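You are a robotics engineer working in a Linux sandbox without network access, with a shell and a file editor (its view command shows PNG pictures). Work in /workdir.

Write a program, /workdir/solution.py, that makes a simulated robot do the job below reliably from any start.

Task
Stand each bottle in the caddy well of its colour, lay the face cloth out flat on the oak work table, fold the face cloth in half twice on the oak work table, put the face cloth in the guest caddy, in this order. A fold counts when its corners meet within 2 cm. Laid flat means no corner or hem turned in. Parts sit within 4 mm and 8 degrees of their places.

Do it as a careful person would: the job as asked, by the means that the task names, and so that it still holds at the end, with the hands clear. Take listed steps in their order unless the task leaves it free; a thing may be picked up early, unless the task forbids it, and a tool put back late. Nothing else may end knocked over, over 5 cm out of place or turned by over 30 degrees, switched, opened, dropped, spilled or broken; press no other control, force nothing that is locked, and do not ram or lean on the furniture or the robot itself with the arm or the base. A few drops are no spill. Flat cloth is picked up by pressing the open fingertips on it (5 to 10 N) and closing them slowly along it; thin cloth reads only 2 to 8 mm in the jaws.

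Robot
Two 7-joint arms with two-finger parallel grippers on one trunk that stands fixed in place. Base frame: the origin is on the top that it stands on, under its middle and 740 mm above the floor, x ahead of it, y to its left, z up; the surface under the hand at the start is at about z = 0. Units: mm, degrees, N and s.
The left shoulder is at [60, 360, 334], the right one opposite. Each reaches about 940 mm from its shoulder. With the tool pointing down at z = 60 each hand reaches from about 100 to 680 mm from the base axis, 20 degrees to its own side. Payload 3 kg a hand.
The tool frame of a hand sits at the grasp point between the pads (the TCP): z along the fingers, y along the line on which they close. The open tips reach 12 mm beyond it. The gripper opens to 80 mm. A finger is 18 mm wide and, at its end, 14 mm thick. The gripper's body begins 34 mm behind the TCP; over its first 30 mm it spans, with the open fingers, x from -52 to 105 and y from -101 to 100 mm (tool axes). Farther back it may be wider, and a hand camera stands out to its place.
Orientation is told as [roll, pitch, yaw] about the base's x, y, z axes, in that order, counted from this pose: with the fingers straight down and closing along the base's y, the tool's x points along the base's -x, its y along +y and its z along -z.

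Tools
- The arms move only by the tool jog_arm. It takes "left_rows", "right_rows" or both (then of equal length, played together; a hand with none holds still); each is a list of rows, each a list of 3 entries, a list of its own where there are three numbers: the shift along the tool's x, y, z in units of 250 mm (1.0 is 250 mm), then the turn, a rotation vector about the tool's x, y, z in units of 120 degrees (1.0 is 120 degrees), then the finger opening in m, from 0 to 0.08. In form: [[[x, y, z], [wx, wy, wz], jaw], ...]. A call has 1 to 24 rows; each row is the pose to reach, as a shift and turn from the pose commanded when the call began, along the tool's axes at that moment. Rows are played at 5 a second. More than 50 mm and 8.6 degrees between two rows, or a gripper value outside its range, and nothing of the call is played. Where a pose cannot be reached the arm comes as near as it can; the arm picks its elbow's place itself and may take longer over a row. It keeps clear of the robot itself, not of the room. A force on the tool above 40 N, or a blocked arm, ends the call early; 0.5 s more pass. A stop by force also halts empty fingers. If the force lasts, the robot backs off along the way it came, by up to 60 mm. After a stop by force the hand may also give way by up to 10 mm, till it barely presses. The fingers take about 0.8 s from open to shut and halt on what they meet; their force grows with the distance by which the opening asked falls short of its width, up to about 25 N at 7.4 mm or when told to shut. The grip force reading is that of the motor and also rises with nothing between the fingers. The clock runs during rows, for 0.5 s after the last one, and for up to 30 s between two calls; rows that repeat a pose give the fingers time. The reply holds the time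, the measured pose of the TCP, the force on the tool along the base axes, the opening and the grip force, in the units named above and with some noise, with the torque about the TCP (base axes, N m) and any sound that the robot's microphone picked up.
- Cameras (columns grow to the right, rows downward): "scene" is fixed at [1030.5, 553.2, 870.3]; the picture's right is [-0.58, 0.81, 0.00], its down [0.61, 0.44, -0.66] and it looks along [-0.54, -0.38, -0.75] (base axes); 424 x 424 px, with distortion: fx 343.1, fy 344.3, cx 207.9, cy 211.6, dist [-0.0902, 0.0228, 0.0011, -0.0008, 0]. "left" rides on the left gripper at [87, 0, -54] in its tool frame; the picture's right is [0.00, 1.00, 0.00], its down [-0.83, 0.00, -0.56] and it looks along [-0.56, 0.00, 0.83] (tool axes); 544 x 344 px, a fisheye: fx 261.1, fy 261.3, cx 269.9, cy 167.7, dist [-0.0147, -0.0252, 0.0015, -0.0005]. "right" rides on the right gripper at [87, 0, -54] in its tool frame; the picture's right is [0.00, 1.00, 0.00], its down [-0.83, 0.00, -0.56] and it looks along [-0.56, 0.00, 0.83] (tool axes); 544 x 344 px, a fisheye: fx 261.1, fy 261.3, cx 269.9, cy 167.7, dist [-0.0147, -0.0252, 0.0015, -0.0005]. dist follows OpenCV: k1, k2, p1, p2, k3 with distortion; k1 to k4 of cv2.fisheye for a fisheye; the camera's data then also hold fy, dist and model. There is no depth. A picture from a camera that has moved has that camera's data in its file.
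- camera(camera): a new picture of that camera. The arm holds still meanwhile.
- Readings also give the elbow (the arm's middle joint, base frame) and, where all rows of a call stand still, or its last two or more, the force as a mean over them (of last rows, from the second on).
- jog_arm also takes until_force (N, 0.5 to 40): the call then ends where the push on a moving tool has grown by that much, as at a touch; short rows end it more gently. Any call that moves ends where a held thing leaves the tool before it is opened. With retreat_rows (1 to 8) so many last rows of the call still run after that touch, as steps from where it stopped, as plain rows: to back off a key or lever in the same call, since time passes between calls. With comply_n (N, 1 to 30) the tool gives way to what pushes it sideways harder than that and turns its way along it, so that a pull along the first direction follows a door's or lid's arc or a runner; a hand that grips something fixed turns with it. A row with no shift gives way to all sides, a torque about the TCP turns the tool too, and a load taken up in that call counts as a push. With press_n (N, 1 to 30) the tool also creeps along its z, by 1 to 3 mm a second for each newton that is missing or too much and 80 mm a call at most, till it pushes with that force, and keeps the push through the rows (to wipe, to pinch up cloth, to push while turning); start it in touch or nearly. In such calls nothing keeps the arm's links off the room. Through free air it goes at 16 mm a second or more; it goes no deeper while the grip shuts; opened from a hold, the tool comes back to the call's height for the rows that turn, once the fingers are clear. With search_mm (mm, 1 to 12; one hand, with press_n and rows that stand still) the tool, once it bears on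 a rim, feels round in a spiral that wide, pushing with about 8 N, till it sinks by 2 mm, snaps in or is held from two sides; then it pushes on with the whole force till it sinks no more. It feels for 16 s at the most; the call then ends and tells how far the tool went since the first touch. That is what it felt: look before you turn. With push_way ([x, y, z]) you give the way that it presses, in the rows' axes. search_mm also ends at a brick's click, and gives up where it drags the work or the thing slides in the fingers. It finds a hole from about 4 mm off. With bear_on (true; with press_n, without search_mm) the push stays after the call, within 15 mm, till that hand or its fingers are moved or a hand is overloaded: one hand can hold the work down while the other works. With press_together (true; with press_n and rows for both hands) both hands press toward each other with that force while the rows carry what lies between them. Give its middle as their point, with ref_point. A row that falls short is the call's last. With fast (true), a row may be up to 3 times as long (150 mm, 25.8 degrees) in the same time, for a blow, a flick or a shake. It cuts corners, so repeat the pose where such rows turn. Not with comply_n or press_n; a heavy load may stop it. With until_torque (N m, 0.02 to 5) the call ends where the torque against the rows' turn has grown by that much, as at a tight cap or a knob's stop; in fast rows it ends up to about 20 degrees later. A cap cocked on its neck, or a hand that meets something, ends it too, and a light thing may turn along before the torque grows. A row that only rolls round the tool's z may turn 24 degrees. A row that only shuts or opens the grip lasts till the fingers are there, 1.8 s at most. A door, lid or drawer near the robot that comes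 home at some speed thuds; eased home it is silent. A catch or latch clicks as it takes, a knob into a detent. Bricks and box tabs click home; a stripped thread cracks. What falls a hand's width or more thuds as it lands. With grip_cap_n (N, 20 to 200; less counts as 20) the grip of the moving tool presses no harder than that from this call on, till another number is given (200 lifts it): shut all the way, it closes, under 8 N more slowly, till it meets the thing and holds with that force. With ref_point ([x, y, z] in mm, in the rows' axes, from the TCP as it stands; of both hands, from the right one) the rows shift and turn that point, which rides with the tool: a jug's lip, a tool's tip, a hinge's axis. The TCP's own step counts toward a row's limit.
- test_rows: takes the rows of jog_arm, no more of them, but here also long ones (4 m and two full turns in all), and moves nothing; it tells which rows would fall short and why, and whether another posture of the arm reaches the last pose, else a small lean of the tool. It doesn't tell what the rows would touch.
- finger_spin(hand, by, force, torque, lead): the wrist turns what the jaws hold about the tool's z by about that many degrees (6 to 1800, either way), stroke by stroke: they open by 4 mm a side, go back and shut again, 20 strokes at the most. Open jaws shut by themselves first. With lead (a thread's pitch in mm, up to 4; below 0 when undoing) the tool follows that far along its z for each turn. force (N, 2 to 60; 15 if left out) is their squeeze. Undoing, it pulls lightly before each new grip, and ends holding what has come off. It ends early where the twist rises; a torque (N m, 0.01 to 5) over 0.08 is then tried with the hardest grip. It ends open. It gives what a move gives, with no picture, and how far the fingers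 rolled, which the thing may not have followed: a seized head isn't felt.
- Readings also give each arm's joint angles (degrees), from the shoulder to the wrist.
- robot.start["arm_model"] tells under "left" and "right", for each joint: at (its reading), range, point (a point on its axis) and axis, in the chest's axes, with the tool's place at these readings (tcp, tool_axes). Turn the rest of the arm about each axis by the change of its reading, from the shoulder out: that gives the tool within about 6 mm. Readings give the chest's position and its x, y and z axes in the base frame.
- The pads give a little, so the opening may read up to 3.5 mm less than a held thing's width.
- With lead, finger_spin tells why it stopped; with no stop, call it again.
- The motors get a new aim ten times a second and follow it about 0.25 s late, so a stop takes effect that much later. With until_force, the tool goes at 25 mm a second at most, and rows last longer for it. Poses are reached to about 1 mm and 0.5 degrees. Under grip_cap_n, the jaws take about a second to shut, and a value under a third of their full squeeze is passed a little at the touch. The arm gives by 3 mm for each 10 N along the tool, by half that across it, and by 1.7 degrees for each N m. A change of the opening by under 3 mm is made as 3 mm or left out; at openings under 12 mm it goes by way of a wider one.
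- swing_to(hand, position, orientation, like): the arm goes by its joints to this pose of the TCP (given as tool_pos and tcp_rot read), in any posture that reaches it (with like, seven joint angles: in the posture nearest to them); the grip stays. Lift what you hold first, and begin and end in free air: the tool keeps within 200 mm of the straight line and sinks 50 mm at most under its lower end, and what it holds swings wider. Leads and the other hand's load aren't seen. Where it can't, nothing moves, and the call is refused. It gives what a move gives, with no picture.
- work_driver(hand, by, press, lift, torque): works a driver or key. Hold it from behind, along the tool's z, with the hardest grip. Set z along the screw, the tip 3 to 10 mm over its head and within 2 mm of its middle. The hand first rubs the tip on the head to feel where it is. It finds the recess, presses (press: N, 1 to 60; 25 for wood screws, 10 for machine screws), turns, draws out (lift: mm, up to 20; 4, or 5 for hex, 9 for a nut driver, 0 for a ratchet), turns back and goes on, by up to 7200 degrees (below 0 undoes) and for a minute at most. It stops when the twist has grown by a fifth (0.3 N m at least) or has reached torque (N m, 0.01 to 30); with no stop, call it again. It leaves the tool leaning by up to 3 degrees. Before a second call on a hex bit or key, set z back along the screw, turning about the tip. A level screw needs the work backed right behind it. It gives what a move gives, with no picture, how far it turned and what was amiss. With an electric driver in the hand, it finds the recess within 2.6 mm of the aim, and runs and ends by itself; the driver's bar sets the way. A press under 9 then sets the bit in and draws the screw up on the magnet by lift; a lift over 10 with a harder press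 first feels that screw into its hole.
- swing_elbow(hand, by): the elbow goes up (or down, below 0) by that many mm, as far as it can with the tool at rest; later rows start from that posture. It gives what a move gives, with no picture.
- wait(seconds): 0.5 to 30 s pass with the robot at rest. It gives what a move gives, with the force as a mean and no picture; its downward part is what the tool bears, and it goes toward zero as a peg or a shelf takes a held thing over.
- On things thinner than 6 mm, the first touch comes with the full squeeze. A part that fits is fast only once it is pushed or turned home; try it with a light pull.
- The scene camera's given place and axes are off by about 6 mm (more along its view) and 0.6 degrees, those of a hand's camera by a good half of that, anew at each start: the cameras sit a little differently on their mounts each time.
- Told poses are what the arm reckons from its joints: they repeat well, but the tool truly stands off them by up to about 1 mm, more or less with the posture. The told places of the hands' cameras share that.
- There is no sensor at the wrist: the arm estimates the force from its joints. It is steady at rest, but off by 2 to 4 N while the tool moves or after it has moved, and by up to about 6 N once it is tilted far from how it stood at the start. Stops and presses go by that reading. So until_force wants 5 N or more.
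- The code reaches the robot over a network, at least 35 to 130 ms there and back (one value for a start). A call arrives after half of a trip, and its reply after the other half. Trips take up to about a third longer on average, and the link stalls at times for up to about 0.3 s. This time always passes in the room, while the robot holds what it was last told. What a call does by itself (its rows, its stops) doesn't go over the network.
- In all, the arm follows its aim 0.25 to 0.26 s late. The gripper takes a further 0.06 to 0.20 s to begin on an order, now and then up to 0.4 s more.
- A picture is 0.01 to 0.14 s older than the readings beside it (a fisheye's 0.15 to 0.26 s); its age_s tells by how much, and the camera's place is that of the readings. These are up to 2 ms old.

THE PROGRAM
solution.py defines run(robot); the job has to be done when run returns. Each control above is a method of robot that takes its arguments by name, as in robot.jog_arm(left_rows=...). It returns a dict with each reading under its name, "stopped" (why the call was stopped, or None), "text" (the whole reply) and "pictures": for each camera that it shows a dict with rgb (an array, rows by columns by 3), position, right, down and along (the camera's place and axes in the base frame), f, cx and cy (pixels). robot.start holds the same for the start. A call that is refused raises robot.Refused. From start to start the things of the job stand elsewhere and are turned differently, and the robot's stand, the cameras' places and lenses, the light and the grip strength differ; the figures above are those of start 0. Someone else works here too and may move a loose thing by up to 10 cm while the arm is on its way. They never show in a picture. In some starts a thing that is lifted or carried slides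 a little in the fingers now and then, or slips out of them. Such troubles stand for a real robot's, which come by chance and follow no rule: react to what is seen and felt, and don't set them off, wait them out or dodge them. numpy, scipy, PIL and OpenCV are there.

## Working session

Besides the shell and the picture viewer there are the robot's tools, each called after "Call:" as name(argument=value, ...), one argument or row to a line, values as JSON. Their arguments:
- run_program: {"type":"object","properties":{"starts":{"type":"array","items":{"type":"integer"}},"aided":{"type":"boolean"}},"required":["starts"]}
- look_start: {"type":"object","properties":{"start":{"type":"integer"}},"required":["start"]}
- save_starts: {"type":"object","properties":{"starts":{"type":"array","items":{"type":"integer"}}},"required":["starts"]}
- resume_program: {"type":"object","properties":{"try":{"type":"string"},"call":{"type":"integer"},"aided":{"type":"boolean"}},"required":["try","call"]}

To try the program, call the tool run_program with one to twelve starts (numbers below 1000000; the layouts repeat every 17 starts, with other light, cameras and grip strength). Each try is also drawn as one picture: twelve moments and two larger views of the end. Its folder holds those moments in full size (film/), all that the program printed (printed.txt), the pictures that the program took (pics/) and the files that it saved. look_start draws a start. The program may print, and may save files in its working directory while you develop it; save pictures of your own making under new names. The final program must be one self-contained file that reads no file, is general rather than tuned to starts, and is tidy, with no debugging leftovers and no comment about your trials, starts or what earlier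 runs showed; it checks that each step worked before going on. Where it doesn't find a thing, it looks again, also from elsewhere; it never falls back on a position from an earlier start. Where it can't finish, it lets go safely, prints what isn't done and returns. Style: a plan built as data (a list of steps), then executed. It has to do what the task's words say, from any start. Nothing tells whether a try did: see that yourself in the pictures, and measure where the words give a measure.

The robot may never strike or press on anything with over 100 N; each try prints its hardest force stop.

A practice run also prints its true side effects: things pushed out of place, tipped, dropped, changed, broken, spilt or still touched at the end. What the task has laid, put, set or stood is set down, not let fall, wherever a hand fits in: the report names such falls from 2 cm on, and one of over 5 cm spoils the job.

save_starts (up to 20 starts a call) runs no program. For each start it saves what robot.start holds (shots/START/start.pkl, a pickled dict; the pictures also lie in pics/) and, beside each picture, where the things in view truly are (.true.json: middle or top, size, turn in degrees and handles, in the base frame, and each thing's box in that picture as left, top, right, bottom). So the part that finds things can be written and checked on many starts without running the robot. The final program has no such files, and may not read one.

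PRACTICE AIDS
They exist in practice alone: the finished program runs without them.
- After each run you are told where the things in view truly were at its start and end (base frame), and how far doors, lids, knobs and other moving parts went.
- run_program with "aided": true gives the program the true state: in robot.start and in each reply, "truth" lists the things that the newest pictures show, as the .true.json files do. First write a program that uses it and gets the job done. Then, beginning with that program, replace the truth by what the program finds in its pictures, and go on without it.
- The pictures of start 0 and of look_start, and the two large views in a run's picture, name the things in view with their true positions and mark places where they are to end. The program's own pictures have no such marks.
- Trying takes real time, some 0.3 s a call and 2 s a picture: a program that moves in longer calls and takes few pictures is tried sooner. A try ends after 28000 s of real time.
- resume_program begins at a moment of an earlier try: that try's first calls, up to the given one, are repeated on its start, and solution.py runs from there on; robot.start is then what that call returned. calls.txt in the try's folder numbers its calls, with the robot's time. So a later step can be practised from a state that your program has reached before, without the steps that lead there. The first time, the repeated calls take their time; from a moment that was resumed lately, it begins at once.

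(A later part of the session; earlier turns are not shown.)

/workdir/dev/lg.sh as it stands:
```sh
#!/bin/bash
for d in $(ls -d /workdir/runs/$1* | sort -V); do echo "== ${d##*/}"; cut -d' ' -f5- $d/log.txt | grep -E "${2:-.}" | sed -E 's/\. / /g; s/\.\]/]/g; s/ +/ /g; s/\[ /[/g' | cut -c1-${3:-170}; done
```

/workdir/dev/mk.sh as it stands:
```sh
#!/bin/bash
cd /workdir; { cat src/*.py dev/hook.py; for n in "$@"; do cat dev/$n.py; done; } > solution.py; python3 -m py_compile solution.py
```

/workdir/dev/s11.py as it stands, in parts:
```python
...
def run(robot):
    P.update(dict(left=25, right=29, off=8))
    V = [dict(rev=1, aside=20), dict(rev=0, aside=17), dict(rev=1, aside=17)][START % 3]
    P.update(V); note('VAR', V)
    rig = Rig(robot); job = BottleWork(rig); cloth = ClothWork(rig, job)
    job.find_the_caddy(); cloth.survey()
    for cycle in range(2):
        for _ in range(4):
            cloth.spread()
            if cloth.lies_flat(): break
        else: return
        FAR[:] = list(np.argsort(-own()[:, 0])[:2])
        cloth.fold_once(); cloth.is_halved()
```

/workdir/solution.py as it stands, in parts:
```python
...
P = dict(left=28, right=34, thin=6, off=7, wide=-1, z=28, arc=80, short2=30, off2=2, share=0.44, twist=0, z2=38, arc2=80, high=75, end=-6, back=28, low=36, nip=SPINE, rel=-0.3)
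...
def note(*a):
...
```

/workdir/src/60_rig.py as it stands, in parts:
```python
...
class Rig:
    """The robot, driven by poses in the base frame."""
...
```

```bash
cd /workdir; cat src/80_clothwork.py; cat src/90_plan.py
```

```text
# ---------------------------------------------------------------- the job: the cloth

@dataclass
class Nip:
    """A way to pinch up an edge of cloth."""
    opening: float
    outside: float          # how far beyond the edge the outer finger comes down
    tilt: float             # roll that puts the outer finger lower
    scoop: float            # 1: the inner finger keeps its place while the jaws close; 0: both move alike


TOP_LAYER = Nip(42, 14, 0, 0)
ONE_LAYER = Nip(36, 4, 4, 1)
TWO_LAYERS = Nip(48, 4, 9, 1)
SPINE = Nip(36, 6, 0, 0)
CORNER = Nip(48, 10, 0, 0)
WORK_X, WORK_BESIDE = 420.0, 350.0      # where the cloth is worked on: ahead of the robot and beside the caddy's middle
WAIT_BESIDE = 240.0                     # where the folded cloth lies beside the bay's middle before it goes in
HEM_INSET = 18.0
P = dict(left=28, right=34, thin=6, off=7, wide=-1, z=28, arc=80, short2=30, off2=2, share=0.44, twist=0, z2=38, arc2=80, high=75, end=-6, back=28, low=36, nip=SPINE, rel=-0.3)


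@dataclass
class Edge:
    """A place on an edge of the cloth, and how a hand comes to it."""
    point: np.ndarray
    inward: np.ndarray
    yaw: float
    pitch: float = 0.0

    def tool(self, nip, z):
        side = np.sign(heading(self.yaw + 90) @ self.inward)
        p = pose(self.point + (nip.opening / 2 - nip.outside) * self.inward, z, self.yaw, self.pitch, side * nip.tilt)
        p[:2] -= 12 * axes(p)[:2, 2]
        return p


def hem_edges(run):
    """The places for both hands near the ends of an anticlockwise stretch of the rim."""
    along = unit(run[-1] - run[0])
    ends = [run[np.argmin(np.abs((run - end) @ along - way * HEM_INSET))] for end, way in ((run[0], 1), (run[-1], -1))]
    right, left = sorted(ends, key=lambda end: end[1])
    return {"left": Edge(left, across(along), bearing(right - left)), "right": Edge(right, across(along), bearing(left - right))}


def arc(start, end, height, count=14):
    """Poses along a bow from one pose to another."""
    t = np.linspace(0, 1, count + 1)[1:, None]
    change = np.concatenate([end[:5] - start[:5], [wrap(end[5] - start[5])]])
    return start + change * (0.5 * t + 0.25 * (1 - np.cos(np.pi * t))) + np.sin(np.pi * t) * [0, 0, height, 0, 0, 0]


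class ClothWork:
    def __init__(self, rig, bottles):
        self.rig, self.bottles = rig, bottles
        self.outline = None
        self.expected = None                    # where its middle should be after the last move
        self.last_held = np.full(2, np.inf)
        self.spreads = 0
        self.empty_nips = 0

    @property
    def caddy(self):
        return self.bottles.caddy

    @property
    def work_y(self):
        return self.caddy.bay[1] + WORK_BESIDE

    @property
    def waiting_place(self):
        return self.caddy.point(-BAY_BEHIND, WAIT_BESIDE)

    # ------------------------------------------------------------ looking

    def survey(self, z=6.0):
        """Trace the cloth from above, moving the camera until all of it shows."""
        places = [] if self.expected is None else [self.expected]
        places += [(340, self.work_y - 60), (540, self.work_y), (400, 300), self.caddy.bay]
        for _ in range(6):
            if not places:
                break
            x, y = places.pop(0)
            lookout = pose((max(x + 20, 340), y), 320, 0, 17)
            while stretch("right", lookout) > STRETCH[1] - 20:
                lookout[:2] -= 10 * heading(azimuth("right", lookout))
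            outline = trace_cloth(self.rig.look_from("right", lookout), z)
            if outline and outline.whole:
                self.outline, self.expected = outline, outline.middle
                return outline
            if outline:
                places.insert(0, outline.middle + 40 * unit(outline.middle - (x, y)))
        raise Failure("the cloth was not found")

    def found(self):
        return self.outline is not None

    def lies_flat(self):
        """Whether it is spread out, and that where both hands can fold it."""
        if not self.survey().is_rectangle(CLOTH_SIDE, CLOTH_SIDE, 13, 19):
            return False
        edges, ends = self.first_fold_way()
        return self.can_nip(edges, ONE_LAYER) and all(self.within_reach(hand, 64, end) for hand, end in ends.items())

    def is_halved(self):
        ok = self.survey(10).is_rectangle(CLOTH_SIDE / 2, CLOTH_SIDE + 4, 14, 16)
        gaps("FOLD1", ok)
        return ok

    def is_quartered(self):
        ok = self.survey(15).is_rectangle(156, 156, 17, 20)
        gaps("FOLD2", ok)
        return ok

    def is_beside_caddy(self):
        return self.is_quartered() and length(self.outline.middle - self.waiting_place) < 30

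    def is_in_caddy(self):
        ok = self.survey(20).is_rectangle(156, 156, 22, 26)
        gaps("STOWED", ok, self.outline.middle - self.caddy.bay)
        return ok and self.caddy.in_bay(self.outline.rim).all()

    # ------------------------------------------------------------ handling

    def within_reach(self, hand, opening, *poses):
        obstacles = np.concatenate([self.bottles.obstacles(None), self.caddy.rims()])
        return reaches(hand, *poses) and all(hand_room(p, opening, obstacles) > 2 for p in poses)

    def can_nip(self, edges, nip):
        return all(self.within_reach(hand, nip.opening, edge.tool(nip, 15), edge.tool(nip, 110)) for hand, edge in edges.items())

    def come_down(self, goals, opening, thickness):
        """Bring the open fingertips onto the cloth, having looked that it still lies where it lay."""
        rig = self.rig
        if len(goals) == 1:
            rig.make_way_for(*goals)
        rig.travel({hand: at_level(goal, 110) for hand, goal in goals.items()}, 110, jaw=opening)
        watcher = "right" if "right" in goals else "left"
        if not self.outline.still_there(rig.look(watcher), goals[watcher][:2]):
            raise Setback("the cloth has been moved")
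        rig.move({hand: at_level(goal, thickness + 22) for hand, goal in goals.items()})
        for hand, goal in goals.items():
            rig.touch(hand, at_level(goal, 8), 5, 4)

    def pinch(self, edges, nip, thickness):
        rig = self.rig
        self.come_down({hand: edge.tool(nip, 0) for hand, edge in edges.items()}, nip.opening, thickness)
        openings = [nip.opening] * 4 + list(np.arange(nip.opening - 4, 13, -4)) + [0] * 3
        follow = [nip.scoop * (nip.opening - max(opening, 10)) / 2 for opening in openings]
        tracks = {hand: [(shifted(rig.pose(hand), by * edge.inward), opening) for by, opening in zip(follow, openings)]
                  for hand, edge in edges.items()}
        if not rig.play(tracks, press_n=7):
            rig.grip(edges, 0)
        note("nip", [(round(float(rig.pose(h)[2]), 1), rig.width(h)) for h in edges])
        if min(rig.width(hand) for hand in edges) < 2:
            self.empty_nips += 1
            raise Setback("the fingers closed on nothing")
        self.empty_nips = 0

    def release(self, outward, opening):
        """Open so that the inner finger stays where it is, and lift the hand."""
        rig = self.rig
        openings = list(np.arange(20, opening + 1, 11)) + [opening] * 2
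        rig.play({hand: [(shifted(rig.pose(hand), (jaw - rig.width(hand)) / 2 * way), jaw) for jaw in openings]
                  for hand, way in outward.items()})
        rig.move({hand: raised(rig.pose(hand), 70) for hand in outward}, step=25)

    def slide(self, point, way, goal, new_way):
        """Press on the cloth at a point and slide it to a goal, turning the direction `way` on it to `new_way`."""
        rig = self.rig
        options = [(hand, pose(point, 20, way + turn, pitch), pose(goal, 20, way + turn + wrap(new_way - way), pitch))
                   for pitch in (0, 20) for turn in (0, 180, 90, -90) for hand in HANDS]
        for hand, start, end in options:
            if self.within_reach(hand, 80, *np.linspace(start, end, 12)):
                break
        else:
            raise Setback("the cloth cannot be slid")
        note("slide", hand, start, end)
        start[:2] -= 12 * axes(start)[:2, 2]
        end[:2] -= 12 * axes(end)[:2, 2]
        self.come_down({hand: start}, 80, 30)
        self.expected = self.expected + goal - point
        rig.move({hand: at_level(end, rig.pose(hand)[2])}, step=15, press_n=4, rest=1)
        rig.move({hand: at_level(end, 110)})

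    def lay_out(self, grips, far, way, hanging):
        """Lift the cloth until it hangs free, and lay it down by drawing it along a way until its held end is at `far`.

        `grips` gives each hand's place beside that end, and its yaw.
        """
        rig = self.rig
        path = [(-0.86, 1.13), (-0.96, 1.06), (-0.93, 0.95), (-0.71, 0.7), (-0.43, 0.41), (-0.14, 0.13), (0.0, 0.0)]
        poses = {hand: [pose(far + aside * across(way) + along * hanging * way, 24 + up * hanging, yaw) for along, up in path]
                 for hand, (aside, yaw) in grips.items()}
        self.expected = far - 0.46 * hanging * way
        rig.move({hand: at_level(rig.pose(hand), 120) for hand in grips}, step=25)
        rig.move({hand: poses[hand][0] for hand in grips}, step=30, rest=3)
        rig.move({hand: poses[hand][1:] for hand in grips}, step=25, rest=2)
        self.release({hand: way for hand in grips}, 64)

    # ------------------------------------------------------------ spreading

    def draw_out_by_hem(self, shortest, longest):
        """Lay the cloth out by the nearest hem, or slide that to where both hands reach it. False if neither can be done."""
        nip = (TOP_LAYER, TWO_LAYERS)[self.empty_nips % 2]
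        for hem in sorted(self.outline.hems(shortest, longest), key=lambda run: run[:, 0].mean()):
            edges = hem_edges(hem)
            inward = edges["left"].inward
            note("hem", hem[0], hem[-1], self.can_nip(edges, nip))
            if self.can_nip(edges, nip):
                self.pinch(edges, nip, 25)
                span = length(hem[-1] - hem[0])
                aside = (CLOTH_SIDE if abs(span - CLOTH_SIDE) < 36 else span) / 2 - 20
                self.lay_out({"left": (aside, -90), "right": (-aside, 90)}, np.array([640.0, self.work_y]), heading(0), 280)
                return True
            if ((self.outline.rim - hem[0]) @ inward).max() < 0.65 * CLOTH_SIDE:
                self.slide((hem[0] + hem[-1]) / 2 + 50 * inward, bearing(inward), np.array([WORK_X, self.work_y]), 0.0)
                return True
        return False

    def draw_out_by_corner(self):
        """Hang the cloth up by the corner that juts out most and draw it out along its diagonal."""
        outline, options = self.outline, []
        nip = (CORNER, TWO_LAYERS)[self.empty_nips % 2]
        for k in outline.corners():
            point, inward = outline.rim[k], outline.inward(12)[k]
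            for hand, turn, pitch, way in itertools.product(HANDS, (90, -90), (0, 20), (45, -45)):
                edge = Edge(point, inward, bearing(inward) + turn, pitch)
                far, yaw = np.array([510.0, self.work_y]) + 185 * heading(way), way + 180 + turn
                if self.can_nip({hand: edge}, nip) and reaches(hand, pose(far, 24, yaw), pose(far - 380 * heading(way), 440, yaw)):
                    merit = length(point - outline.middle) - pitch / 4 - 0.02 * abs(wrist_turn(hand, edge.tool(nip, 0)))
                    options.append((merit - 60 * (length(point - self.last_held) < 60), hand, edge, far, way, yaw))
        if not options:
            raise Setback("no corner of the cloth is within reach")
        _, hand, edge, far, way, yaw = max(options, key=lambda option: option[0])
        note("corner", hand, edge.point, edge.yaw, way, "cloth")
        self.last_held = edge.point
        self.pinch({hand: edge}, nip, 25)
        self.lay_out({hand: (0.0, yaw)}, far, heading(way), 395)
        self.last_held = far + 25 * heading(way)

    def spread(self):
        """Draw the cloth out: by a whole hem if one shows, else by any long edge, and now and then by a corner."""
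        self.spreads += 1
        if self.spreads % 5 == 0 or not (self.draw_out_by_hem(264, 318) or self.draw_out_by_hem(190, 350)):
            self.draw_out_by_corner()

    # ------------------------------------------------------------ folding and stowing

    def first_fold_way(self):
        """Where both hands take the far hem, and their poses where they let it go over the near hem."""
        near_right, far_right, far_left, near_left = self.outline.quad()[0]
        ends = {hand: pose(edge.point + P[hand] * edge.inward + (P["off"] + P["wide"] * (1 if hand == "left" else -1)) * across(edge.inward), P["z"], edge.yaw)
                for hand, edge in hem_edges(self.outline.run(near_left, near_right)).items()}
        return hem_edges(self.outline.run(far_right, far_left)), ends

    def fold_once(self):
        """Fold the far hem onto the near one."""
        rig = self.rig
        edges, ends = self.first_fold_way()
        self.pinch(edges, ONE_LAYER, 8)
        way = heading(ends["right"][5] + 90)
        ends = {hand: shifted(end, -P["thin"] * (rig.width(hand) < 3.6) * way) for hand, end in ends.items()}
        self.expected = self.expected + CLOTH_SIDE / 4 * way
        rig.move({hand: arc(rig.pose(hand), ends[hand], P["arc"]) for hand in HANDS}, rest=2)
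        self.release({hand: way for hand in HANDS}, 64)

    def fold_again(self):
        """Fold the right end onto the left one."""
        rig = self.rig
        near_right, far_right, far_left, near_left = self.outline.quad()[0]
        start, end = (near + P["share"] * (far - near) for near, far in ((near_right, far_right), (near_left, far_left)))
        way = unit(end - start)
        self.pinch({"right": Edge(start, way, bearing(way) - 90)}, TWO_LAYERS, 14)
        goal = pose(end - P["short2"] * way - P["off2"] * across(way), P["z2"], bearing(way) - 90 + P["twist"])
        self.expected = self.expected + CLOTH_SIDE / 4 * way
        rig.move({"right": arc(rig.pose("right"), goal, P["arc2"])}, rest=2)
        self.release({"right": way}, 75)

    def slide_to_caddy(self):
        """Slide the folded cloth beside the bay, square to it."""
        self.bottles.follow_caddy()
        near_right, far_right, far_left, near_left = corners = self.outline.quad()[0]
        self.slide(corners.mean(0), bearing(far_right + far_left - near_right - near_left), self.waiting_place, self.caddy.yaw)

    def stow(self):
        """Draw the folded cloth low over the wall by its spine.

        Drawing rolls the upper half toward the spine, so the hand ends with a short push back.
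        """
        rig, left = self.rig, heading(self.caddy.yaw + 90)
        corners = self.outline.quad()[0]
        self.pinch({"right": Edge(corners[:2].mean(0), left, self.caddy.yaw, 20)}, P["nip"], 30)
        peek(rig, "NIP", rig.pose("right")[2], rig.width("right"))
        here = rig.pose("right")
        there = shifted(here, self.caddy.bay - corners.mean(0) + P["end"] * left)
        high, low = P["high"], P["low"]
        path = [(here, -10, high), (there, 70, high), (there, 20, 0.5 * high + 20), (there, 0, low)]
        self.expected = self.caddy.bay
        rig.move({"right": [at_level(shifted(p, aside * left), z) for p, aside, z in path]}, step=15, rest=2)
        peek(rig, "LAID")
        rig.move({"right": at_level(shifted(there, P["back"] * left), low)}, step=6, rest=2)
        peek(rig, "BACK")
        self.release({"right": P["rel"] * left}, 53)


# ---------------------------------------------------------------- the plan

@dataclass
class Step:
    name: str
    action: Callable
    holds: Callable         # looks whether the step's result holds
    tries: int


def make_plan(rig):
    bottles = BottleWork(rig)
    cloth = ClothWork(rig, bottles)
    count = len(HUES)
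    return [
        Step("find the caddy", bottles.find_the_caddy, bottles.found_caddy, 3),
        *(Step(f"stand bottle {n} of {count} in its well", bottles.stand_a_bottle, partial(bottles.have_stood, n), 10)
          for n in range(1, count + 1)),
        Step("look over the wells", bottles.look_over_wells, partial(bottles.have_stood, count), 4),
        Step("find the cloth", cloth.survey, cloth.found, 4),
        Step("lay the cloth out flat", cloth.spread, cloth.lies_flat, 18),
        Step("fold the cloth in half", cloth.fold_once, cloth.is_halved, 5),
        Step("fold it in half again", cloth.fold_again, cloth.is_quartered, 5),
        Step("slide it beside the caddy", cloth.slide_to_caddy, cloth.is_beside_caddy, 5),
        Step("put it in the caddy", cloth.stow, cloth.is_in_caddy, 4),
        Step("take the hands clear", rig.park, rig.parked, 3),
    ]


def run(robot):
    """Work through the plan. Where a step's result doesn't hold, go on from the last result that still does."""
    rig = Rig(robot)
    plan, done = make_plan(rig), 0
    try:
        while done < len(plan):
            step = plan[done]
            if not step.tries:
                raise Failure(f"no success with: {step.name}")
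            step.tries -= 1
            try:
                step.action()
            except Setback as setback:
                print(f"{step.name}: {setback}")
                note("SETBACK", step.name, setback)
                rig.let_go()
            if step.holds():
                done += 1
                continue
            note("AGAIN", step.name)
            while done and not plan[done - 1].holds():
                done -= 1
        print("The job is done.")
    except (Failure, Setback, robot.Refused) as trouble:
        rig.let_go()
        print(f"Stopped: {trouble}. Not done: " + "; ".join(step.name for step in plan[done:]) + ".")
```

```bash
cd /workdir; python3 - <<'E'
s=open('dev/s11.py').read()
s=s.replace("    P.update(V); note('VAR', V)\n    rig = Rig(robot); job","    P.update(V)\n    rig = Rig(robot); note('VAR', V); job")
open('dev/s11.py','w').write(s)
E
dev/mk.sh base s11; tail -15 solution.py; cat dev/s9.py; cat src/60_rig.py
```

```text
    note(tag, *(c[t] - c[b] for t, b in (top(L), top(R))), '|', *a)
FAR = []
def run(robot):
    P.update(dict(left=25, right=29, off=8))
    V = [dict(rev=1, aside=20), dict(rev=0, aside=17), dict(rev=1, aside=17)][START % 3]
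    P.update(V)
    rig = Rig(robot); note('VAR', V); job = BottleWork(rig); cloth = ClothWork(rig, job)
    job.find_the_caddy(); cloth.survey()
    for cycle in range(2):
        for _ in range(4):
            cloth.spread()
            if cloth.lies_flat(): break
        else: return
        FAR[:] = list(np.argsort(-own()[:, 0])[:2])
        cloth.fold_once(); cloth.is_halved()
def stroke(self, height, by, k):
    rig, left = self.rig, heading(self.caddy.yaw + 90)
    end = pose((self.caddy.bay[0] - 8, self.outline.middle[1] + 38), 5 + height + 14.4, self.caddy.yaw, 20)
    end[:2] -= 12 * axes(end)[:2, 2]
    start = shifted(end, -by)
    rig.travel({"right": at_level(start, 70)}, 70, jaw=30, rest=0)
    rig.move({"right": start}, step=10, rest=2)
    f = rig.state['right_force']
    rig.move({"right": end}, step=3, rest=2)
    rig.move({"right": at_level(end, 70)}, step=15)
    return f
def closeups(self, tag, *a):
    rig = self.rig
    c = self.caddy.bay + (-78, 78)
    for p in (pose(c + (85, 0), 120, 0, 20), pose(c + (80, 60), 110, 35, 20)):
        rig.travel({"right": p}, 110, jaw=80); peek(rig, "CLOSE")
    gaps(tag, *a)
def run(robot):
    P.update(dict(left=25, right=29, off=8, off2=3, short2=32, back=22, low=32, nip=TWO_LAYERS, high=78, end=-20, rel=0.3))
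    rig, job, cloth = prepare(robot)
    cloth.slide_to_caddy(); cloth.is_beside_caddy(); cloth.stow(); cloth.is_in_caddy(); closeups(cloth, 'T_0')
    for k in range(1, 3):
        c = own()[:, :2]
        r = np.array([c[:, 0].min(), c[:, 1].max()]) - c[3]
        by = 1.2 * (r - (-4, 6)) * (np.abs(r) > (8, 12))
        if length(by) < 4: break
        f = stroke(cloth, 14, by, k); closeups(cloth, f'T_{k}', by, f[2])


# ---------------------------------------------------------------- the robot

PARK = {"left": pose((330, 600), 330), "right": pose((430, -470), 300, 60)}


class Rig:
    """The robot, driven by poses in the base frame."""

    def __init__(self, robot):
        self.robot = robot
        self.state = dict(robot.start)
        self.jaw = {hand: 80.0 for hand in HANDS}
        self.mount = {hand: np.zeros(6) for hand in HANDS}
        self.gains = {hand: oak_gains(robot.start["pictures"][hand]["rgb"]) for hand in HANDS}

    def call(self, control, **arguments):
        reply = getattr(self.robot, control)(**arguments)
        self.state.update(reply)
        return reply

    def pose(self, hand):
        return np.array([*self.state[hand + "_tool_pos"], *self.state[hand + "_tcp_rot"]], float)

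    def width(self, hand):
        return self.state[hand + "_width"]

    def look(self, hand):
        picture = self.call("camera", camera=hand)["pictures"][hand]
        return View(picture, self.mount[hand], self.gains[hand], self.width(hand))

    def play(self, tracks, **options):
        """Play lists of (pose, opening), one per hand. False if the robot stopped or fell short."""
        for first in range(0, len(next(iter(tracks.values()))), 24):
            rows = {}
            for hand, track in tracks.items():
                here = self.pose(hand)
                back = axes(here).T
                rows[hand + "_rows"] = [
                    [(back @ (p[:3] - here[:3]) / 250).tolist(),
                     (Rotation.from_matrix(back @ axes(p)).as_rotvec(degrees=True) / 120).tolist(),
                     min(max(float(jaw), 0.0), 80.0) / 1000] for p, jaw in track[first:first + 24]]
                self.jaw[hand] = track[first:first + 24][-1][1]
            reply = self.call("jog_arm", **rows, **options)
            if "left the tool" in (reply["stopped"] or "") and "press_n" not in options:
                raise Setback("it slipped out of the fingers")
            if reply["stopped"] or "out of reach" in reply["text"]:
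                return False
        return True

    def _tracks(self, goals, jaw=None, step=42.0, rest=0):
        """Rows for each named hand along straight lines through a pose or a list of poses."""
        legs = {hand: [self._unwound(hand, p) for p in (self.pose(hand), *np.atleast_2d(goal))] for hand, goal in goals.items()}
        tracks = {hand: [] for hand in goals}
        for k in range(1, len(next(iter(legs.values())))):
            changes = [way[k] - way[k - 1] for way in legs.values()]
            count = max(1, *(math.ceil(max(length(c[:3]) / step, length(c[3:]) / 7.6)) for c in changes))
            for hand, way in legs.items():
                opening = self.jaw[hand] if jaw is None else jaw
                tracks[hand] += [(self._skirt(hand, p), opening) for p in np.linspace(way[k - 1], way[k], count + 1)[1:]]
        return {hand: track + track[-1:] * rest for hand, track in tracks.items()}

    @staticmethod
    def _unwound(hand, p):
        """The same pose with its yaw counted the way that the wrist can turn."""
        return np.array([*p[:5], azimuth(hand, p) + WRIST_MIDDLE[hand] + wrist_turn(hand, p)])

    @staticmethod
    def _skirt(hand, p):
        """Bend a path outward where it would pass too near the arm's own base."""
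        p = p.copy()
        outward = unit(p[:2] - SHOULDER[hand][:2])
        while stretch(hand, p) < STRETCH[0] - 8:
            p[:2] += outward
        return p

    def move(self, goals, jaw=None, step=42.0, rest=0, **options):
        if not self.play(self._tracks(goals, jaw, step, rest), **options):
            raise Setback("a hand was stopped on its way")

    def travel(self, goals, clearance=0.0, jaw=None, rest=2):
        """Go to poses over whatever stands lower than the TCP height `clearance`."""
        ways = {}
        for hand, goal in goals.items():
            here = self.pose(hand)
            if length(goal[:2] - here[:2]) < 25:
                ways[hand] = np.linspace(here, goal, 4)[1:] if len(goals) > 1 else [goal]
            else:
                ways[hand] = [raised(here, max(clearance - here[2], 0)), raised(goal, max(clearance - goal[2], 0)), goal]
        self.move(ways, jaw=jaw, rest=rest)

    def settle(self, hand, goal, within=0.3):
        """Take out what is left of a small position error."""
        for _ in range(3):
            if length(self.pose(hand)[:3] - goal[:3]) <= within:
                return
            self.move({hand: goal}, rest=2)

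    def grip(self, hands, opening):
        self.play({hand: [(self.pose(hand), opening)] * 3 for hand in hands})

    def touch(self, hand, goal, force=6.0, step=5.0):
        """Move gently toward a pose; True if something stopped the hand."""
        return not self.play(self._tracks({hand: goal}, step=step), until_force=force)

    def let_go(self):
        """Lower whatever the hands still hold until it is borne, open the fingers and lift the hands."""
        for hand in HANDS:
            if self.jaw[hand] == 0:
                if self.width(hand) > 2 and self.pose(hand)[2] > 20:
                    with suppress(Setback):
                        self.touch(hand, at_level(self.pose(hand), 20.0))
                self.grip([hand], 52)
        for hand in HANDS:
            if self.pose(hand)[2] < 140:
                with suppress(Setback):
                    self.move({hand: at_level(self.pose(hand), 150.0)})

    def park(self, hands=HANDS):
        for hand in hands:
            if not self.parked([hand]):
                self.travel({hand: PARK[hand]}, 180, rest=0)

    def parked(self, hands=HANDS):
        return all(length(self.pose(hand)[:3] - PARK[hand][:3]) < 20 for hand in hands)

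    def make_way_for(self, hand):
        self.park([other for other in HANDS if other != hand])

    def look_from(self, hand, lookout):
        self.make_way_for(hand)
        self.travel({hand: lookout}, 200, jaw=80)
        return self.look(hand)
```

Call:
run_program(
  starts=[0,1,2,3,4,5,6,7,8],
  aided=true,
)

```text
start 0: the program ran to its end; ended at 198 s after 78 calls; force stops 0; side effects: none; picture: runs/036_start0/film.png
truly, at the start (base frame, mm): after sun bottle middle [363.0, 375.0, 44.0], turned -102.0 degrees; bath foam bottle middle [443.0, 255.0, 44.0], turned -93.0 degrees; hand wash bottle middle [504.0, 411.0, 39.0], turned 60.0 degrees; bath salts bottle middle [363.0, 255.0, 37.0], turned -75.0 degrees; shampoo bottle middle [403.0, 315.0, 44.0], turned -66.0 degrees; face cloth middle [416.0, -17.0, 12.0], its own corners [[471.0, 97.0, 3.0], [387.0, 151.0, 3.0], [327.0, -131.0, 10.0], [445.0, -185.0, 3.0]], 43% lying open; oak work table top [353.0, 0.0, 0.0], turned -90.0 degrees; guest caddy top [340.0, -325.0, 5.0], turned -90.0 degrees; toiletries tray middle [403.0, 315.0, 6.0], turned -90.0 degrees; yellow t-shirt middle [641.0, -371.0, 32.0], its own corners (two of the hem, then the upper outer ends) [[562.0, -376.0, 1.0], [634.0, -367.0, 1.0], [690.0, -469.0, 1.0], [586.0, -294.0, 1.0]], the middle of its top edge [725.0, -393.0, 5.0], 20% lying open
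truly, at the end (base frame, mm): after sun bottle middle [363.0, 375.0, 44.0], turned -102.0 degrees; bath foam bottle middle [443.0, 255.0, 44.0], turned -93.0 degrees; hand wash bottle middle [504.0, 411.0, 39.0], turned 60.0 degrees; bath salts bottle middle [363.0, 255.0, 37.0], turned -75.0 degrees; shampoo bottle middle [403.0, 315.0, 44.0], turned -66.0 degrees; face cloth middle [429.0, -12.0, 7.0], its own corners [[354.0, 141.0, 3.0], [356.0, 137.0, 23.0], [361.0, -150.0, 20.0], [358.0, -160.0, 5.0]], 51% lying open; oak work table top [353.0, 0.0, 0.0], turned -90.0 degrees; guest caddy top [340.0, -325.0, 5.0], turned -90.0 degrees; guest caddy middle [378.0, -325.0, 14.0], turned -90.0 degrees; toiletries tray middle [403.0, 315.0, 6.0], turned -90.0 degrees

start 1: the program ran to its end; ended at 183 s after 74 calls; force stops 0; side effects: none; picture: runs/036_start1/film.png
truly, at the start (base frame, mm): after sun bottle middle [333.0, 292.0, 44.0], turned -104.0 degrees; bath foam bottle middle [408.0, 169.0, 44.0], turned -95.0 degrees; hand wash bottle middle [413.0, 289.0, 44.0], turned -86.0 degrees; bath salts bottle middle [328.0, 172.0, 37.0], turned -77.0 degrees; shampoo bottle middle [371.0, 231.0, 44.0], turned -68.0 degrees; face cloth middle [306.0, -154.0, 14.0], its own corners [[365.0, -41.0, 3.0], [281.0, 13.0, 3.0], [215.0, -264.0, 11.0], [313.0, -313.0, 35.0]], 41% lying open; oak work table top [303.0, -100.0, 0.0], turned -90.0 degrees; guest caddy top [291.0, -425.0, 5.0], turned -90.0 degrees; toiletries tray middle [371.0, 231.0, 6.0], turned -92.0 degrees; guest caddy middle [328.0, -425.0, 14.0], turned -90.0 degrees; yellow t-shirt middle [591.0, -471.0, 32.0], its own corners (two of the hem, then the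 upper outer ends) [[512.0, -475.0, 1.0], [584.0, -467.0, 1.0], [640.0, -569.0, 1.0], [536.0, -394.0, 1.0]], the middle of its top edge [675.0, -493.0, 5.0], 20% lying open
truly, at the end (base frame, mm): after sun bottle middle [333.0, 292.0, 44.0], turned -104.0 degrees; bath foam bottle middle [408.0, 169.0, 44.0], turned -95.0 degrees; hand wash bottle middle [413.0, 289.0, 44.0], turned -86.0 degrees; bath salts bottle middle [328.0, 172.0, 37.0], turned -77.0 degrees; shampoo bottle middle [371.0, 231.0, 44.0], turned -68.0 degrees; face cloth middle [443.0, -101.0, 7.0], its own corners [[371.0, 49.0, 3.0], [372.0, 53.0, 11.0], [368.0, -238.0, 19.0], [373.0, -252.0, 3.0]], 52% lying open; oak work table top [303.0, -100.0, 0.0], turned -90.0 degrees; guest caddy top [291.0, -425.0, 5.0], turned -90.0 degrees

start 2: the program ran to its end; ended at 189 s after 74 calls; force stops 0; side effects: none; picture: runs/036_start2/film.png
truly, at the start (base frame, mm): after sun bottle middle [377.0, 324.0, 44.0], turned -103.0 degrees; bath foam bottle middle [455.0, 202.0, 44.0], turned -94.0 degrees; hand wash bottle middle [481.0, 394.0, 39.0], turned -160.0 degrees; bath salts bottle middle [375.0, 204.0, 37.0], turned -76.0 degrees; shampoo bottle middle [416.0, 263.0, 44.0], turned -67.0 degrees; face cloth middle [364.0, -104.0, 14.0], its own corners [[428.0, 6.0, 3.0], [347.0, 65.0, 3.0], [267.0, -209.0, 11.0], [363.0, -264.0, 36.0]], 42% lying open; oak work table top [353.0, -50.0, 0.0], turned -90.0 degrees; guest caddy top [340.0, -375.0, 5.0], turned -90.0 degrees; toiletries tray middle [416.0, 263.0, 6.0], turned -91.0 degrees; guest caddy middle [378.0, -375.0, 14.0], turned -90.0 degrees; yellow t-shirt middle [641.0, -421.0, 32.0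], its own corners (two of the hem, then the upper outer ends) [[562.0, -426.0, 1.0], [634.0, -417.0, 1.0], [690.0, -519.0, 1.0], [586.0, -344.0, 1.0]], the middle of its top edge [725.0, -443.0, 5.0], 20% lying open
truly, at the end (base frame, mm): after sun bottle middle [377.0, 324.0, 44.0], turned -103.0 degrees; bath foam bottle middle [455.0, 202.0, 44.0], turned -94.0 degrees; hand wash bottle middle [481.0, 394.0, 39.0], turned -160.0 degrees; bath salts bottle middle [375.0, 204.0, 37.0], turned -76.0 degrees; shampoo bottle middle [416.0, 263.0, 44.0], turned -67.0 degrees; face cloth middle [430.0, -58.0, 7.0], its own corners [[356.0, 95.0, 6.0], [362.0, 95.0, 20.0], [356.0, -194.0, 21.0], [356.0, -203.0, 5.0]], 51% lying open; oak work table top [353.0, -50.0, 0.0], turned -90.0 degrees; guest caddy top [340.0, -375.0, 5.0], turned -90.0 degrees; guest caddy middle [378.0, -375.0, 14.0], turned -90.0 degrees

start 3: the program ran to its end; ended at 227 s after 88 calls; force stops 0; side effects: none; picture: runs/036_start3/film.png
truly, at the start (base frame, mm): after sun bottle middle [311.0, 320.0, 44.0], turned -100.0 degrees; bath foam bottle middle [396.0, 203.0, 44.0], turned -91.0 degrees; hand wash bottle middle [405.0, 411.0, 39.0], turned -153.0 degrees; bath salts bottle middle [316.0, 200.0, 37.0], turned -73.0 degrees; shampoo bottle middle [354.0, 262.0, 44.0], turned -64.0 degrees; face cloth middle [315.0, -39.0, 12.0], its own corners [[377.0, 72.0, 3.0], [297.0, 131.0, 3.0], [218.0, -146.0, 10.0], [332.0, -209.0, 3.0]], 42% lying open; oak work table top [303.0, -50.0, 0.0], turned -90.0 degrees; guest caddy top [290.0, -375.0, 5.0], turned -90.0 degrees; toiletries tray middle [354.0, 262.0, 6.0], turned -88.0 degrees
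truly, at the end (base frame, mm): after sun bottle middle [311.0, 320.0, 44.0], turned -100.0 degrees; bath foam bottle middle [396.0, 203.0, 44.0], turned -91.0 degrees; hand wash bottle middle [405.0, 411.0, 39.0], turned -153.0 degrees; bath salts bottle middle [316.0, 200.0, 37.0], turned -73.0 degrees; shampoo bottle middle [354.0, 262.0, 44.0], turned -64.0 degrees; face cloth middle [429.0, -61.0, 7.0], its own corners [[351.0, 87.0, 3.0], [363.0, 92.0, 21.0], [362.0, -196.0, 19.0], [357.0, -208.0, 13.0]], 52% lying open; oak work table top [303.0, -50.0, 0.0], turned -90.0 degrees; guest caddy top [290.0, -375.0, 5.0], turned -90.0 degrees; guest caddy middle [328.0, -375.0, 14.0], turned -90.0 degrees

start 4: the program ran to its end; ended at 188 s after 74 calls; force stops 0; side effects: none; picture: runs/036_start4/film.png
truly, at the start (base frame, mm): after sun bottle middle [363.0, 275.0, 44.0], turned -102.0 degrees; bath foam bottle middle [443.0, 155.0, 44.0], turned -93.0 degrees; hand wash bottle middle [462.0, 367.0, 39.0], turned -19.0 degrees; bath salts bottle middle [363.0, 155.0, 37.0], turned -75.0 degrees; shampoo bottle middle [403.0, 215.0, 44.0], turned -66.0 degrees; face cloth middle [411.0, -97.0, 12.0], its own corners [[455.0, 22.0, 3.0], [367.0, 68.0, 3.0], [332.0, -218.0, 10.0], [455.0, -262.0, 3.0]], 43% lying open; oak work table top [353.0, -100.0, 0.0], turned -90.0 degrees; guest caddy top [341.0, -425.0, 5.0], turned -90.0 degrees; toiletries tray middle [403.0, 215.0, 6.0], turned -90.0 degrees; yellow t-shirt middle [641.0, -471.0, 32.0], its own corners (two of the hem, then the upper outer ends) [[562.0, -475.0, 1.0], [634.0, -467.0, 1.0], [690.0, -569.0, 1.0], [586.0, -394.0, 1.0]], the middle of its top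 edge [725.0, -493.0, 5.0], 20% lying open; guest caddy middle [378.0, -425.0, 14.0], turned -90.0 degrees
truly, at the end (base frame, mm): after sun bottle middle [363.0, 275.0, 44.0], turned -102.0 degrees; bath foam bottle middle [443.0, 155.0, 44.0], turned -93.0 degrees; hand wash bottle middle [462.0, 367.0, 39.0], turned -19.0 degrees; bath salts bottle middle [363.0, 155.0, 37.0], turned -75.0 degrees; shampoo bottle middle [403.0, 215.0, 44.0], turned -66.0 degrees; face cloth middle [440.0, -100.0, 7.0], its own corners [[366.0, 51.0, 3.0], [368.0, 53.0, 12.0], [367.0, -239.0, 20.0], [371.0, -250.0, 3.0]], 50% lying open; oak work table top [353.0, -100.0, 0.0], turned -90.0 degrees; guest caddy top [341.0, -425.0, 5.0], turned -90.0 degrees; guest caddy middle [378.0, -425.0, 14.0], turned -90.0 degrees

start 5: the program ran to its end; ended at 191 s after 74 calls; force stops 0; side effects: none; picture: runs/036_start5/film.png
truly, at the start (base frame, mm): after sun bottle middle [370.0, 324.0, 44.0], turned -102.0 degrees; bath foam bottle middle [451.0, 205.0, 44.0], turned -93.0 degrees; hand wash bottle middle [440.0, 419.0, 39.0], turned 127.0 degrees; bath salts bottle middle [371.0, 204.0, 37.0], turned -75.0 degrees; shampoo bottle middle [411.0, 265.0, 44.0], turned -66.0 degrees; face cloth middle [344.0, -18.0, 12.0], its own corners [[411.0, 89.0, 3.0], [333.0, 152.0, 3.0], [242.0, -121.0, 10.0], [354.0, -189.0, 3.0]], 43% lying open; oak work table top [353.0, -50.0, 0.0], turned -90.0 degrees; guest caddy top [341.0, -375.0, 5.0], turned -90.0 degrees; toiletries tray middle [411.0, 265.0, 6.0], turned -90.0 degrees
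truly, at the end (base frame, mm): after sun bottle middle [370.0, 324.0, 44.0], turned -102.0 degrees; bath foam bottle middle [451.0, 205.0, 44.0], turned -93.0 degrees; hand wash bottle middle [440.0, 419.0, 39.0], turned 127.0 degrees; bath salts bottle middle [371.0, 204.0, 37.0], turned -75.0 degrees; shampoo bottle middle [411.0, 265.0, 44.0], turned -66.0 degrees; face cloth middle [429.0, -54.0, 7.0], its own corners [[356.0, 96.0, 3.0], [360.0, 100.0, 17.0], [358.0, -193.0, 21.0], [358.0, -203.0, 4.0]], 51% lying open; oak work table top [353.0, -50.0, 0.0], turned -90.0 degrees; guest caddy top [341.0, -375.0, 5.0], turned -90.0 degrees; guest caddy middle [378.0, -375.0, 14.0], turned -90.0 degrees

start 6: the program ran to its end; ended at 195 s after 74 calls; force stops 0; side effects: none; picture: runs/036_start6/film.png
truly, at the start (base frame, mm): after sun bottle middle [363.0, 325.0, 44.0], turned -102.0 degrees; bath foam bottle middle [443.0, 205.0, 44.0], turned -93.0 degrees; hand wash bottle middle [492.0, 422.0, 39.0], turned -167.0 degrees; bath salts bottle middle [363.0, 205.0, 37.0], turned -75.0 degrees; shampoo bottle middle [403.0, 265.0, 44.0], turned -66.0 degrees; face cloth middle [376.0, -90.0, 12.0], its own corners [[428.0, 26.0, 3.0], [343.0, 78.0, 3.0], [289.0, -205.0, 10.0], [402.0, -256.0, 6.0]], 42% lying open; oak work table top [353.0, -50.0, 0.0], turned -90.0 degrees; guest caddy top [340.0, -375.0, 5.0], turned -90.0 degrees; toiletries tray middle [403.0, 265.0, 6.0], turned -90.0 degrees; yellow t-shirt middle [641.0, -421.0, 32.0], its own corners (two of the hem, then the upper outer ends) [[562.0, -425.0, 1.0], [634.0, -417.0, 1.0], [690.0, -519.0, 1.0], [586.0, -344.0, 1.0]], the middle of its top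 edge [725.0, -443.0, 5.0], 20% lying open; guest caddy middle [378.0, -375.0, 14.0], turned -90.0 degrees
truly, at the end (base frame, mm): after sun bottle middle [363.0, 325.0, 44.0], turned -102.0 degrees; bath foam bottle middle [443.0, 205.0, 44.0], turned -93.0 degrees; hand wash bottle middle [492.0, 422.0, 39.0], turned -167.0 degrees; bath salts bottle middle [363.0, 205.0, 37.0], turned -75.0 degrees; shampoo bottle middle [403.0, 265.0, 44.0], turned -66.0 degrees; face cloth middle [434.0, -56.0, 7.0], its own corners [[359.0, 95.0, 5.0], [364.0, 96.0, 18.0], [361.0, -191.0, 18.0], [359.0, -201.0, 5.0]], 51% lying open; oak work table top [353.0, -50.0, 0.0], turned -90.0 degrees; guest caddy top [340.0, -375.0, 5.0], turned -90.0 degrees; guest caddy middle [378.0, -375.0, 14.0], turned -90.0 degrees

start 7: the program ran to its end; ended at 177 s after 74 calls; force stops 0; side effects: none; picture: runs/036_start7/film.png
truly, at the start (base frame, mm): after sun bottle middle [313.0, 275.0, 44.0], turned -102.0 degrees; bath foam bottle middle [393.0, 155.0, 44.0], turned -93.0 degrees; hand wash bottle middle [385.0, 368.0, 39.0], turned 127.0 degrees; bath salts bottle middle [313.0, 155.0, 37.0], turned -75.0 degrees; shampoo bottle middle [353.0, 215.0, 44.0], turned -66.0 degrees; face cloth middle [338.0, -141.0, 12.0], its own corners [[389.0, -24.0, 3.0], [303.0, 26.0, 3.0], [252.0, -257.0, 10.0], [365.0, -306.0, 6.0]], 42% lying open; oak work table top [303.0, -100.0, 0.0], turned -90.0 degrees; guest caddy top [290.0, -425.0, 5.0], turned -90.0 degrees; toiletries tray middle [353.0, 215.0, 6.0], turned -90.0 degrees
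truly, at the end (base frame, mm): after sun bottle middle [313.0, 275.0, 44.0], turned -102.0 degrees; bath foam bottle middle [393.0, 155.0, 44.0], turned -93.0 degrees; hand wash bottle middle [385.0, 368.0, 39.0], turned 127.0 degrees; bath salts bottle middle [313.0, 155.0, 37.0], turned -75.0 degrees; shampoo bottle middle [353.0, 215.0, 44.0], turned -66.0 degrees; face cloth middle [447.0, -106.0, 7.0], its own corners [[373.0, 46.0, 3.0], [380.0, 49.0, 12.0], [374.0, -245.0, 19.0], [377.0, -257.0, 4.0]], 52% lying open; oak work table top [303.0, -100.0, 0.0], turned -90.0 degrees; guest caddy top [290.0, -425.0, 5.0], turned -90.0 degrees

start 8: the program ran to its end; ended at 211 s after 84 calls; force stops 0; side effects: none; picture: runs/036_start8/film.png
truly, at the start (base frame, mm): after sun bottle middle [381.0, 283.0, 44.0], turned -106.0 degrees; bath foam bottle middle [452.0, 158.0, 44.0], turned -97.0 degrees; hand wash bottle middle [438.0, 283.0, 44.0], turned 102.0 degrees; bath salts bottle middle [373.0, 164.0, 37.0], turned -79.0 degrees; shampoo bottle middle [417.0, 221.0, 44.0], turned -70.0 degrees; face cloth middle [378.0, -87.0, 12.0], its own corners [[429.0, 29.0, 3.0], [344.0, 80.0, 4.0], [292.0, -203.0, 10.0], [412.0, -254.0, 3.0]], 43% lying open; oak work table top [353.0, -100.0, 0.0], turned -90.0 degrees; guest caddy top [340.0, -425.0, 5.0], turned -90.0 degrees; toiletries tray middle [417.0, 221.0, 6.0], turned -94.0 degrees
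truly, at the end (base frame, mm): after sun bottle middle [381.0, 283.0, 44.0], turned -106.0 degrees; bath foam bottle middle [452.0, 158.0, 44.0], turned -97.0 degrees; hand wash bottle middle [438.0, 283.0, 44.0], turned 102.0 degrees; bath salts bottle middle [373.0, 164.0, 37.0], turned -79.0 degrees; shampoo bottle middle [417.0, 221.0, 44.0], turned -70.0 degrees; face cloth middle [431.0, -101.0, 7.0], its own corners [[357.0, 49.0, 3.0], [365.0, 53.0, 24.0], [358.0, -235.0, 20.0], [361.0, -251.0, 5.0]], 51% lying open; oak work table top [353.0, -100.0, 0.0], turned -90.0 degrees; guest caddy top [340.0, -425.0, 5.0], turned -90.0 degrees; guest caddy middle [378.0, -425.0, 14.0], turned -90.0 degrees
```

```bash
cd /workdir; dev/lg.sh 036 "VAR|nip|FOLD1|SETB|slide" 150
```

```text
== 036_start0
VAR {'rev': 1, 'aside': 20} 
nip [(21.0, 9.1), (16.1, 7.2)] 
nip [(18.2, 3.0), (15.1, 6.7)] 
FOLD1 [5 10 3] [-8 15 11] | True 
nip [(19.5, 7.0), (22.2, 3.4)] 
nip [(18.8, 3.2), (15.6, 3.0)] 
nip [(15.4, 6.3), (14.9, 4.2)] 
FOLD1 [2 -4 20] [3 10 15] | True 
== 036_start1
VAR {'rev': 0, 'aside': 17} 
slide left [296.61 -136.74 20 0 0 -13.51] [420 -110.38 20 0 0 -0 ] 
nip [(20.4, 7.2), (16.2, 6.7)] 
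nip [(15.8, 8.2), (15.2, 6.6)] 
FOLD1 [-1 3 10] [-6 10 17] | True 
nip [(19.0, 6.3), (20.2, 6.9)] 
nip [(15.9, 7.5), (15.4, 6.3)] 
FOLD1 [1 4 8] [-5 14 16] | True 
== 036_start2
VAR {'rev': 1, 'aside': 17} 
slide left [357.11 -88.12 20 0 0 -15.84] [420 -61.41 20 0 0 0 ] 
nip [(21.1, 6.1), (15.5, 6.1)] 
nip [(15.6, 8.6), (14.9, 5.8)] 
FOLD1 [-1 5 5] [-9 12 11] | True 
nip [(18.6, 5.8), (20.4, 2.9)] 
nip [(16.0, 7.9), (15.2, 4.0)] 
FOLD1 [6 0 14] [0 9 16] | True 
== 036_start3
VAR {'rev': 1, 'aside': 20} 
slide left [308.27 -21.65 20 0 0 -16.06] [420 -60.11 20 0 0 0 ] 
nip [(21.3, 4.2), (15.8, 7.8)] 
nip [(16.3, 7.8), (15.3, 6.4)] 
FOLD1 [-2 3 5] [-6 14 11] | True 
nip [(18.8, 4.4), (19.4, 7.0)] 
nip [(15.6, 6.1), (20.3, 4.6)] 
nip [(15.9, 7.3), (15.2, 6.2)] 
FOLD1 [12 5 18] [5 12 6] | True 
== 036_start4
VAR {'rev': 0, 'aside': 17} 
slide left [399.63 -80.22 20 0 0 -6.84] [420 -109.92 20 0 0 0 ] 
nip [(20.6, 6.5), (15.5, 2.9)] 
nip [(15.9, 8.3), (15.3, 5.8)] 
FOLD1 [0 3 9] [-4 10 16] | True 
nip [(18.8, 4.0), (21.8, 3.6)] 
nip [(16.3, 7.6), (15.3, 6.5)] 
FOLD1 [2 2 9] [-4 11 17] | True 
== 036_start5
VAR {'rev': 1, 'aside': 17} 
slide left [336.17 0.17 20 0 0 -18.14] [420 -59.96 20 0 0 -0 ] 
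nip [(20.4, 7.2), (16.3, 6.5)] 
nip [(16.0, 8.0), (15.1, 6.3)] 
FOLD1 [-2 8 6] [-5 10 10] | True 
nip [(18.8, 4.4), (19.6, 4.2)] 
nip [(15.6, 7.4), (14.8, 4.0)] 
FOLD1 [4 4 14] [0 10 17] | True 
== 036_start6
VAR {'rev': 1, 'aside': 20} 
slide left [366.26 -74.13 20 0 0 -10.32] [420 -60.78 20 0 0 -0 ] 
nip [(20.8, 6.7), (15.6, 2.9)] 
nip [(16.3, 7.8), (14.8, 4.6)] 
FOLD1 [-2 4 6] [-7 12 11] | True 
nip [(18.8, 4.3), (20.5, 5.0)] 
nip [(16.5, 7.0), (15.1, 5.9)] 
FOLD1 [5 1 13] [2 10 13] | True 
== 036_start7
VAR {'rev': 0, 'aside': 17} 
slide left [329.23 -124.75 20 0 0 -9.98] [420 -110.1 20 0 0 -0 ] 
nip [(20.1, 4.4), (16.0, 3.1)] 
nip [(14.9, 8.1), (15.5, 4.2)] 
FOLD1 [-2 1 9] [-2 9 15] | True 
nip [(18.1, 4.4), (18.7, 2.9)] 
nip [(14.7, 3.1), (15.7, 5.7)] 
FOLD1 [7 3 9] [-3 12 15] | True 
== 036_start8
VAR {'rev': 1, 'aside': 17} 
slide left [368.85 -69.31 20 0 0 -9.98] [420 -109.54 20 0 0 -0 ] 
slide left [403.78 -96.45 20 0 0 -7.38] [420 -109.54 20 0 0 -0 ] 
nip [(20.5, 11.6), (16.1, 5.1)] 
nip [(17.0, 5.4), (15.5, 4.4)] 
FOLD1 [-2 8 5] [-9 16 7] | True 
nip [(18.3, 4.4), (19.0, 8.2)] 
nip [(14.9, 4.4), (14.6, 4.4)] 
FOLD1 [8 4 21] [-3 16 15] | True 
```

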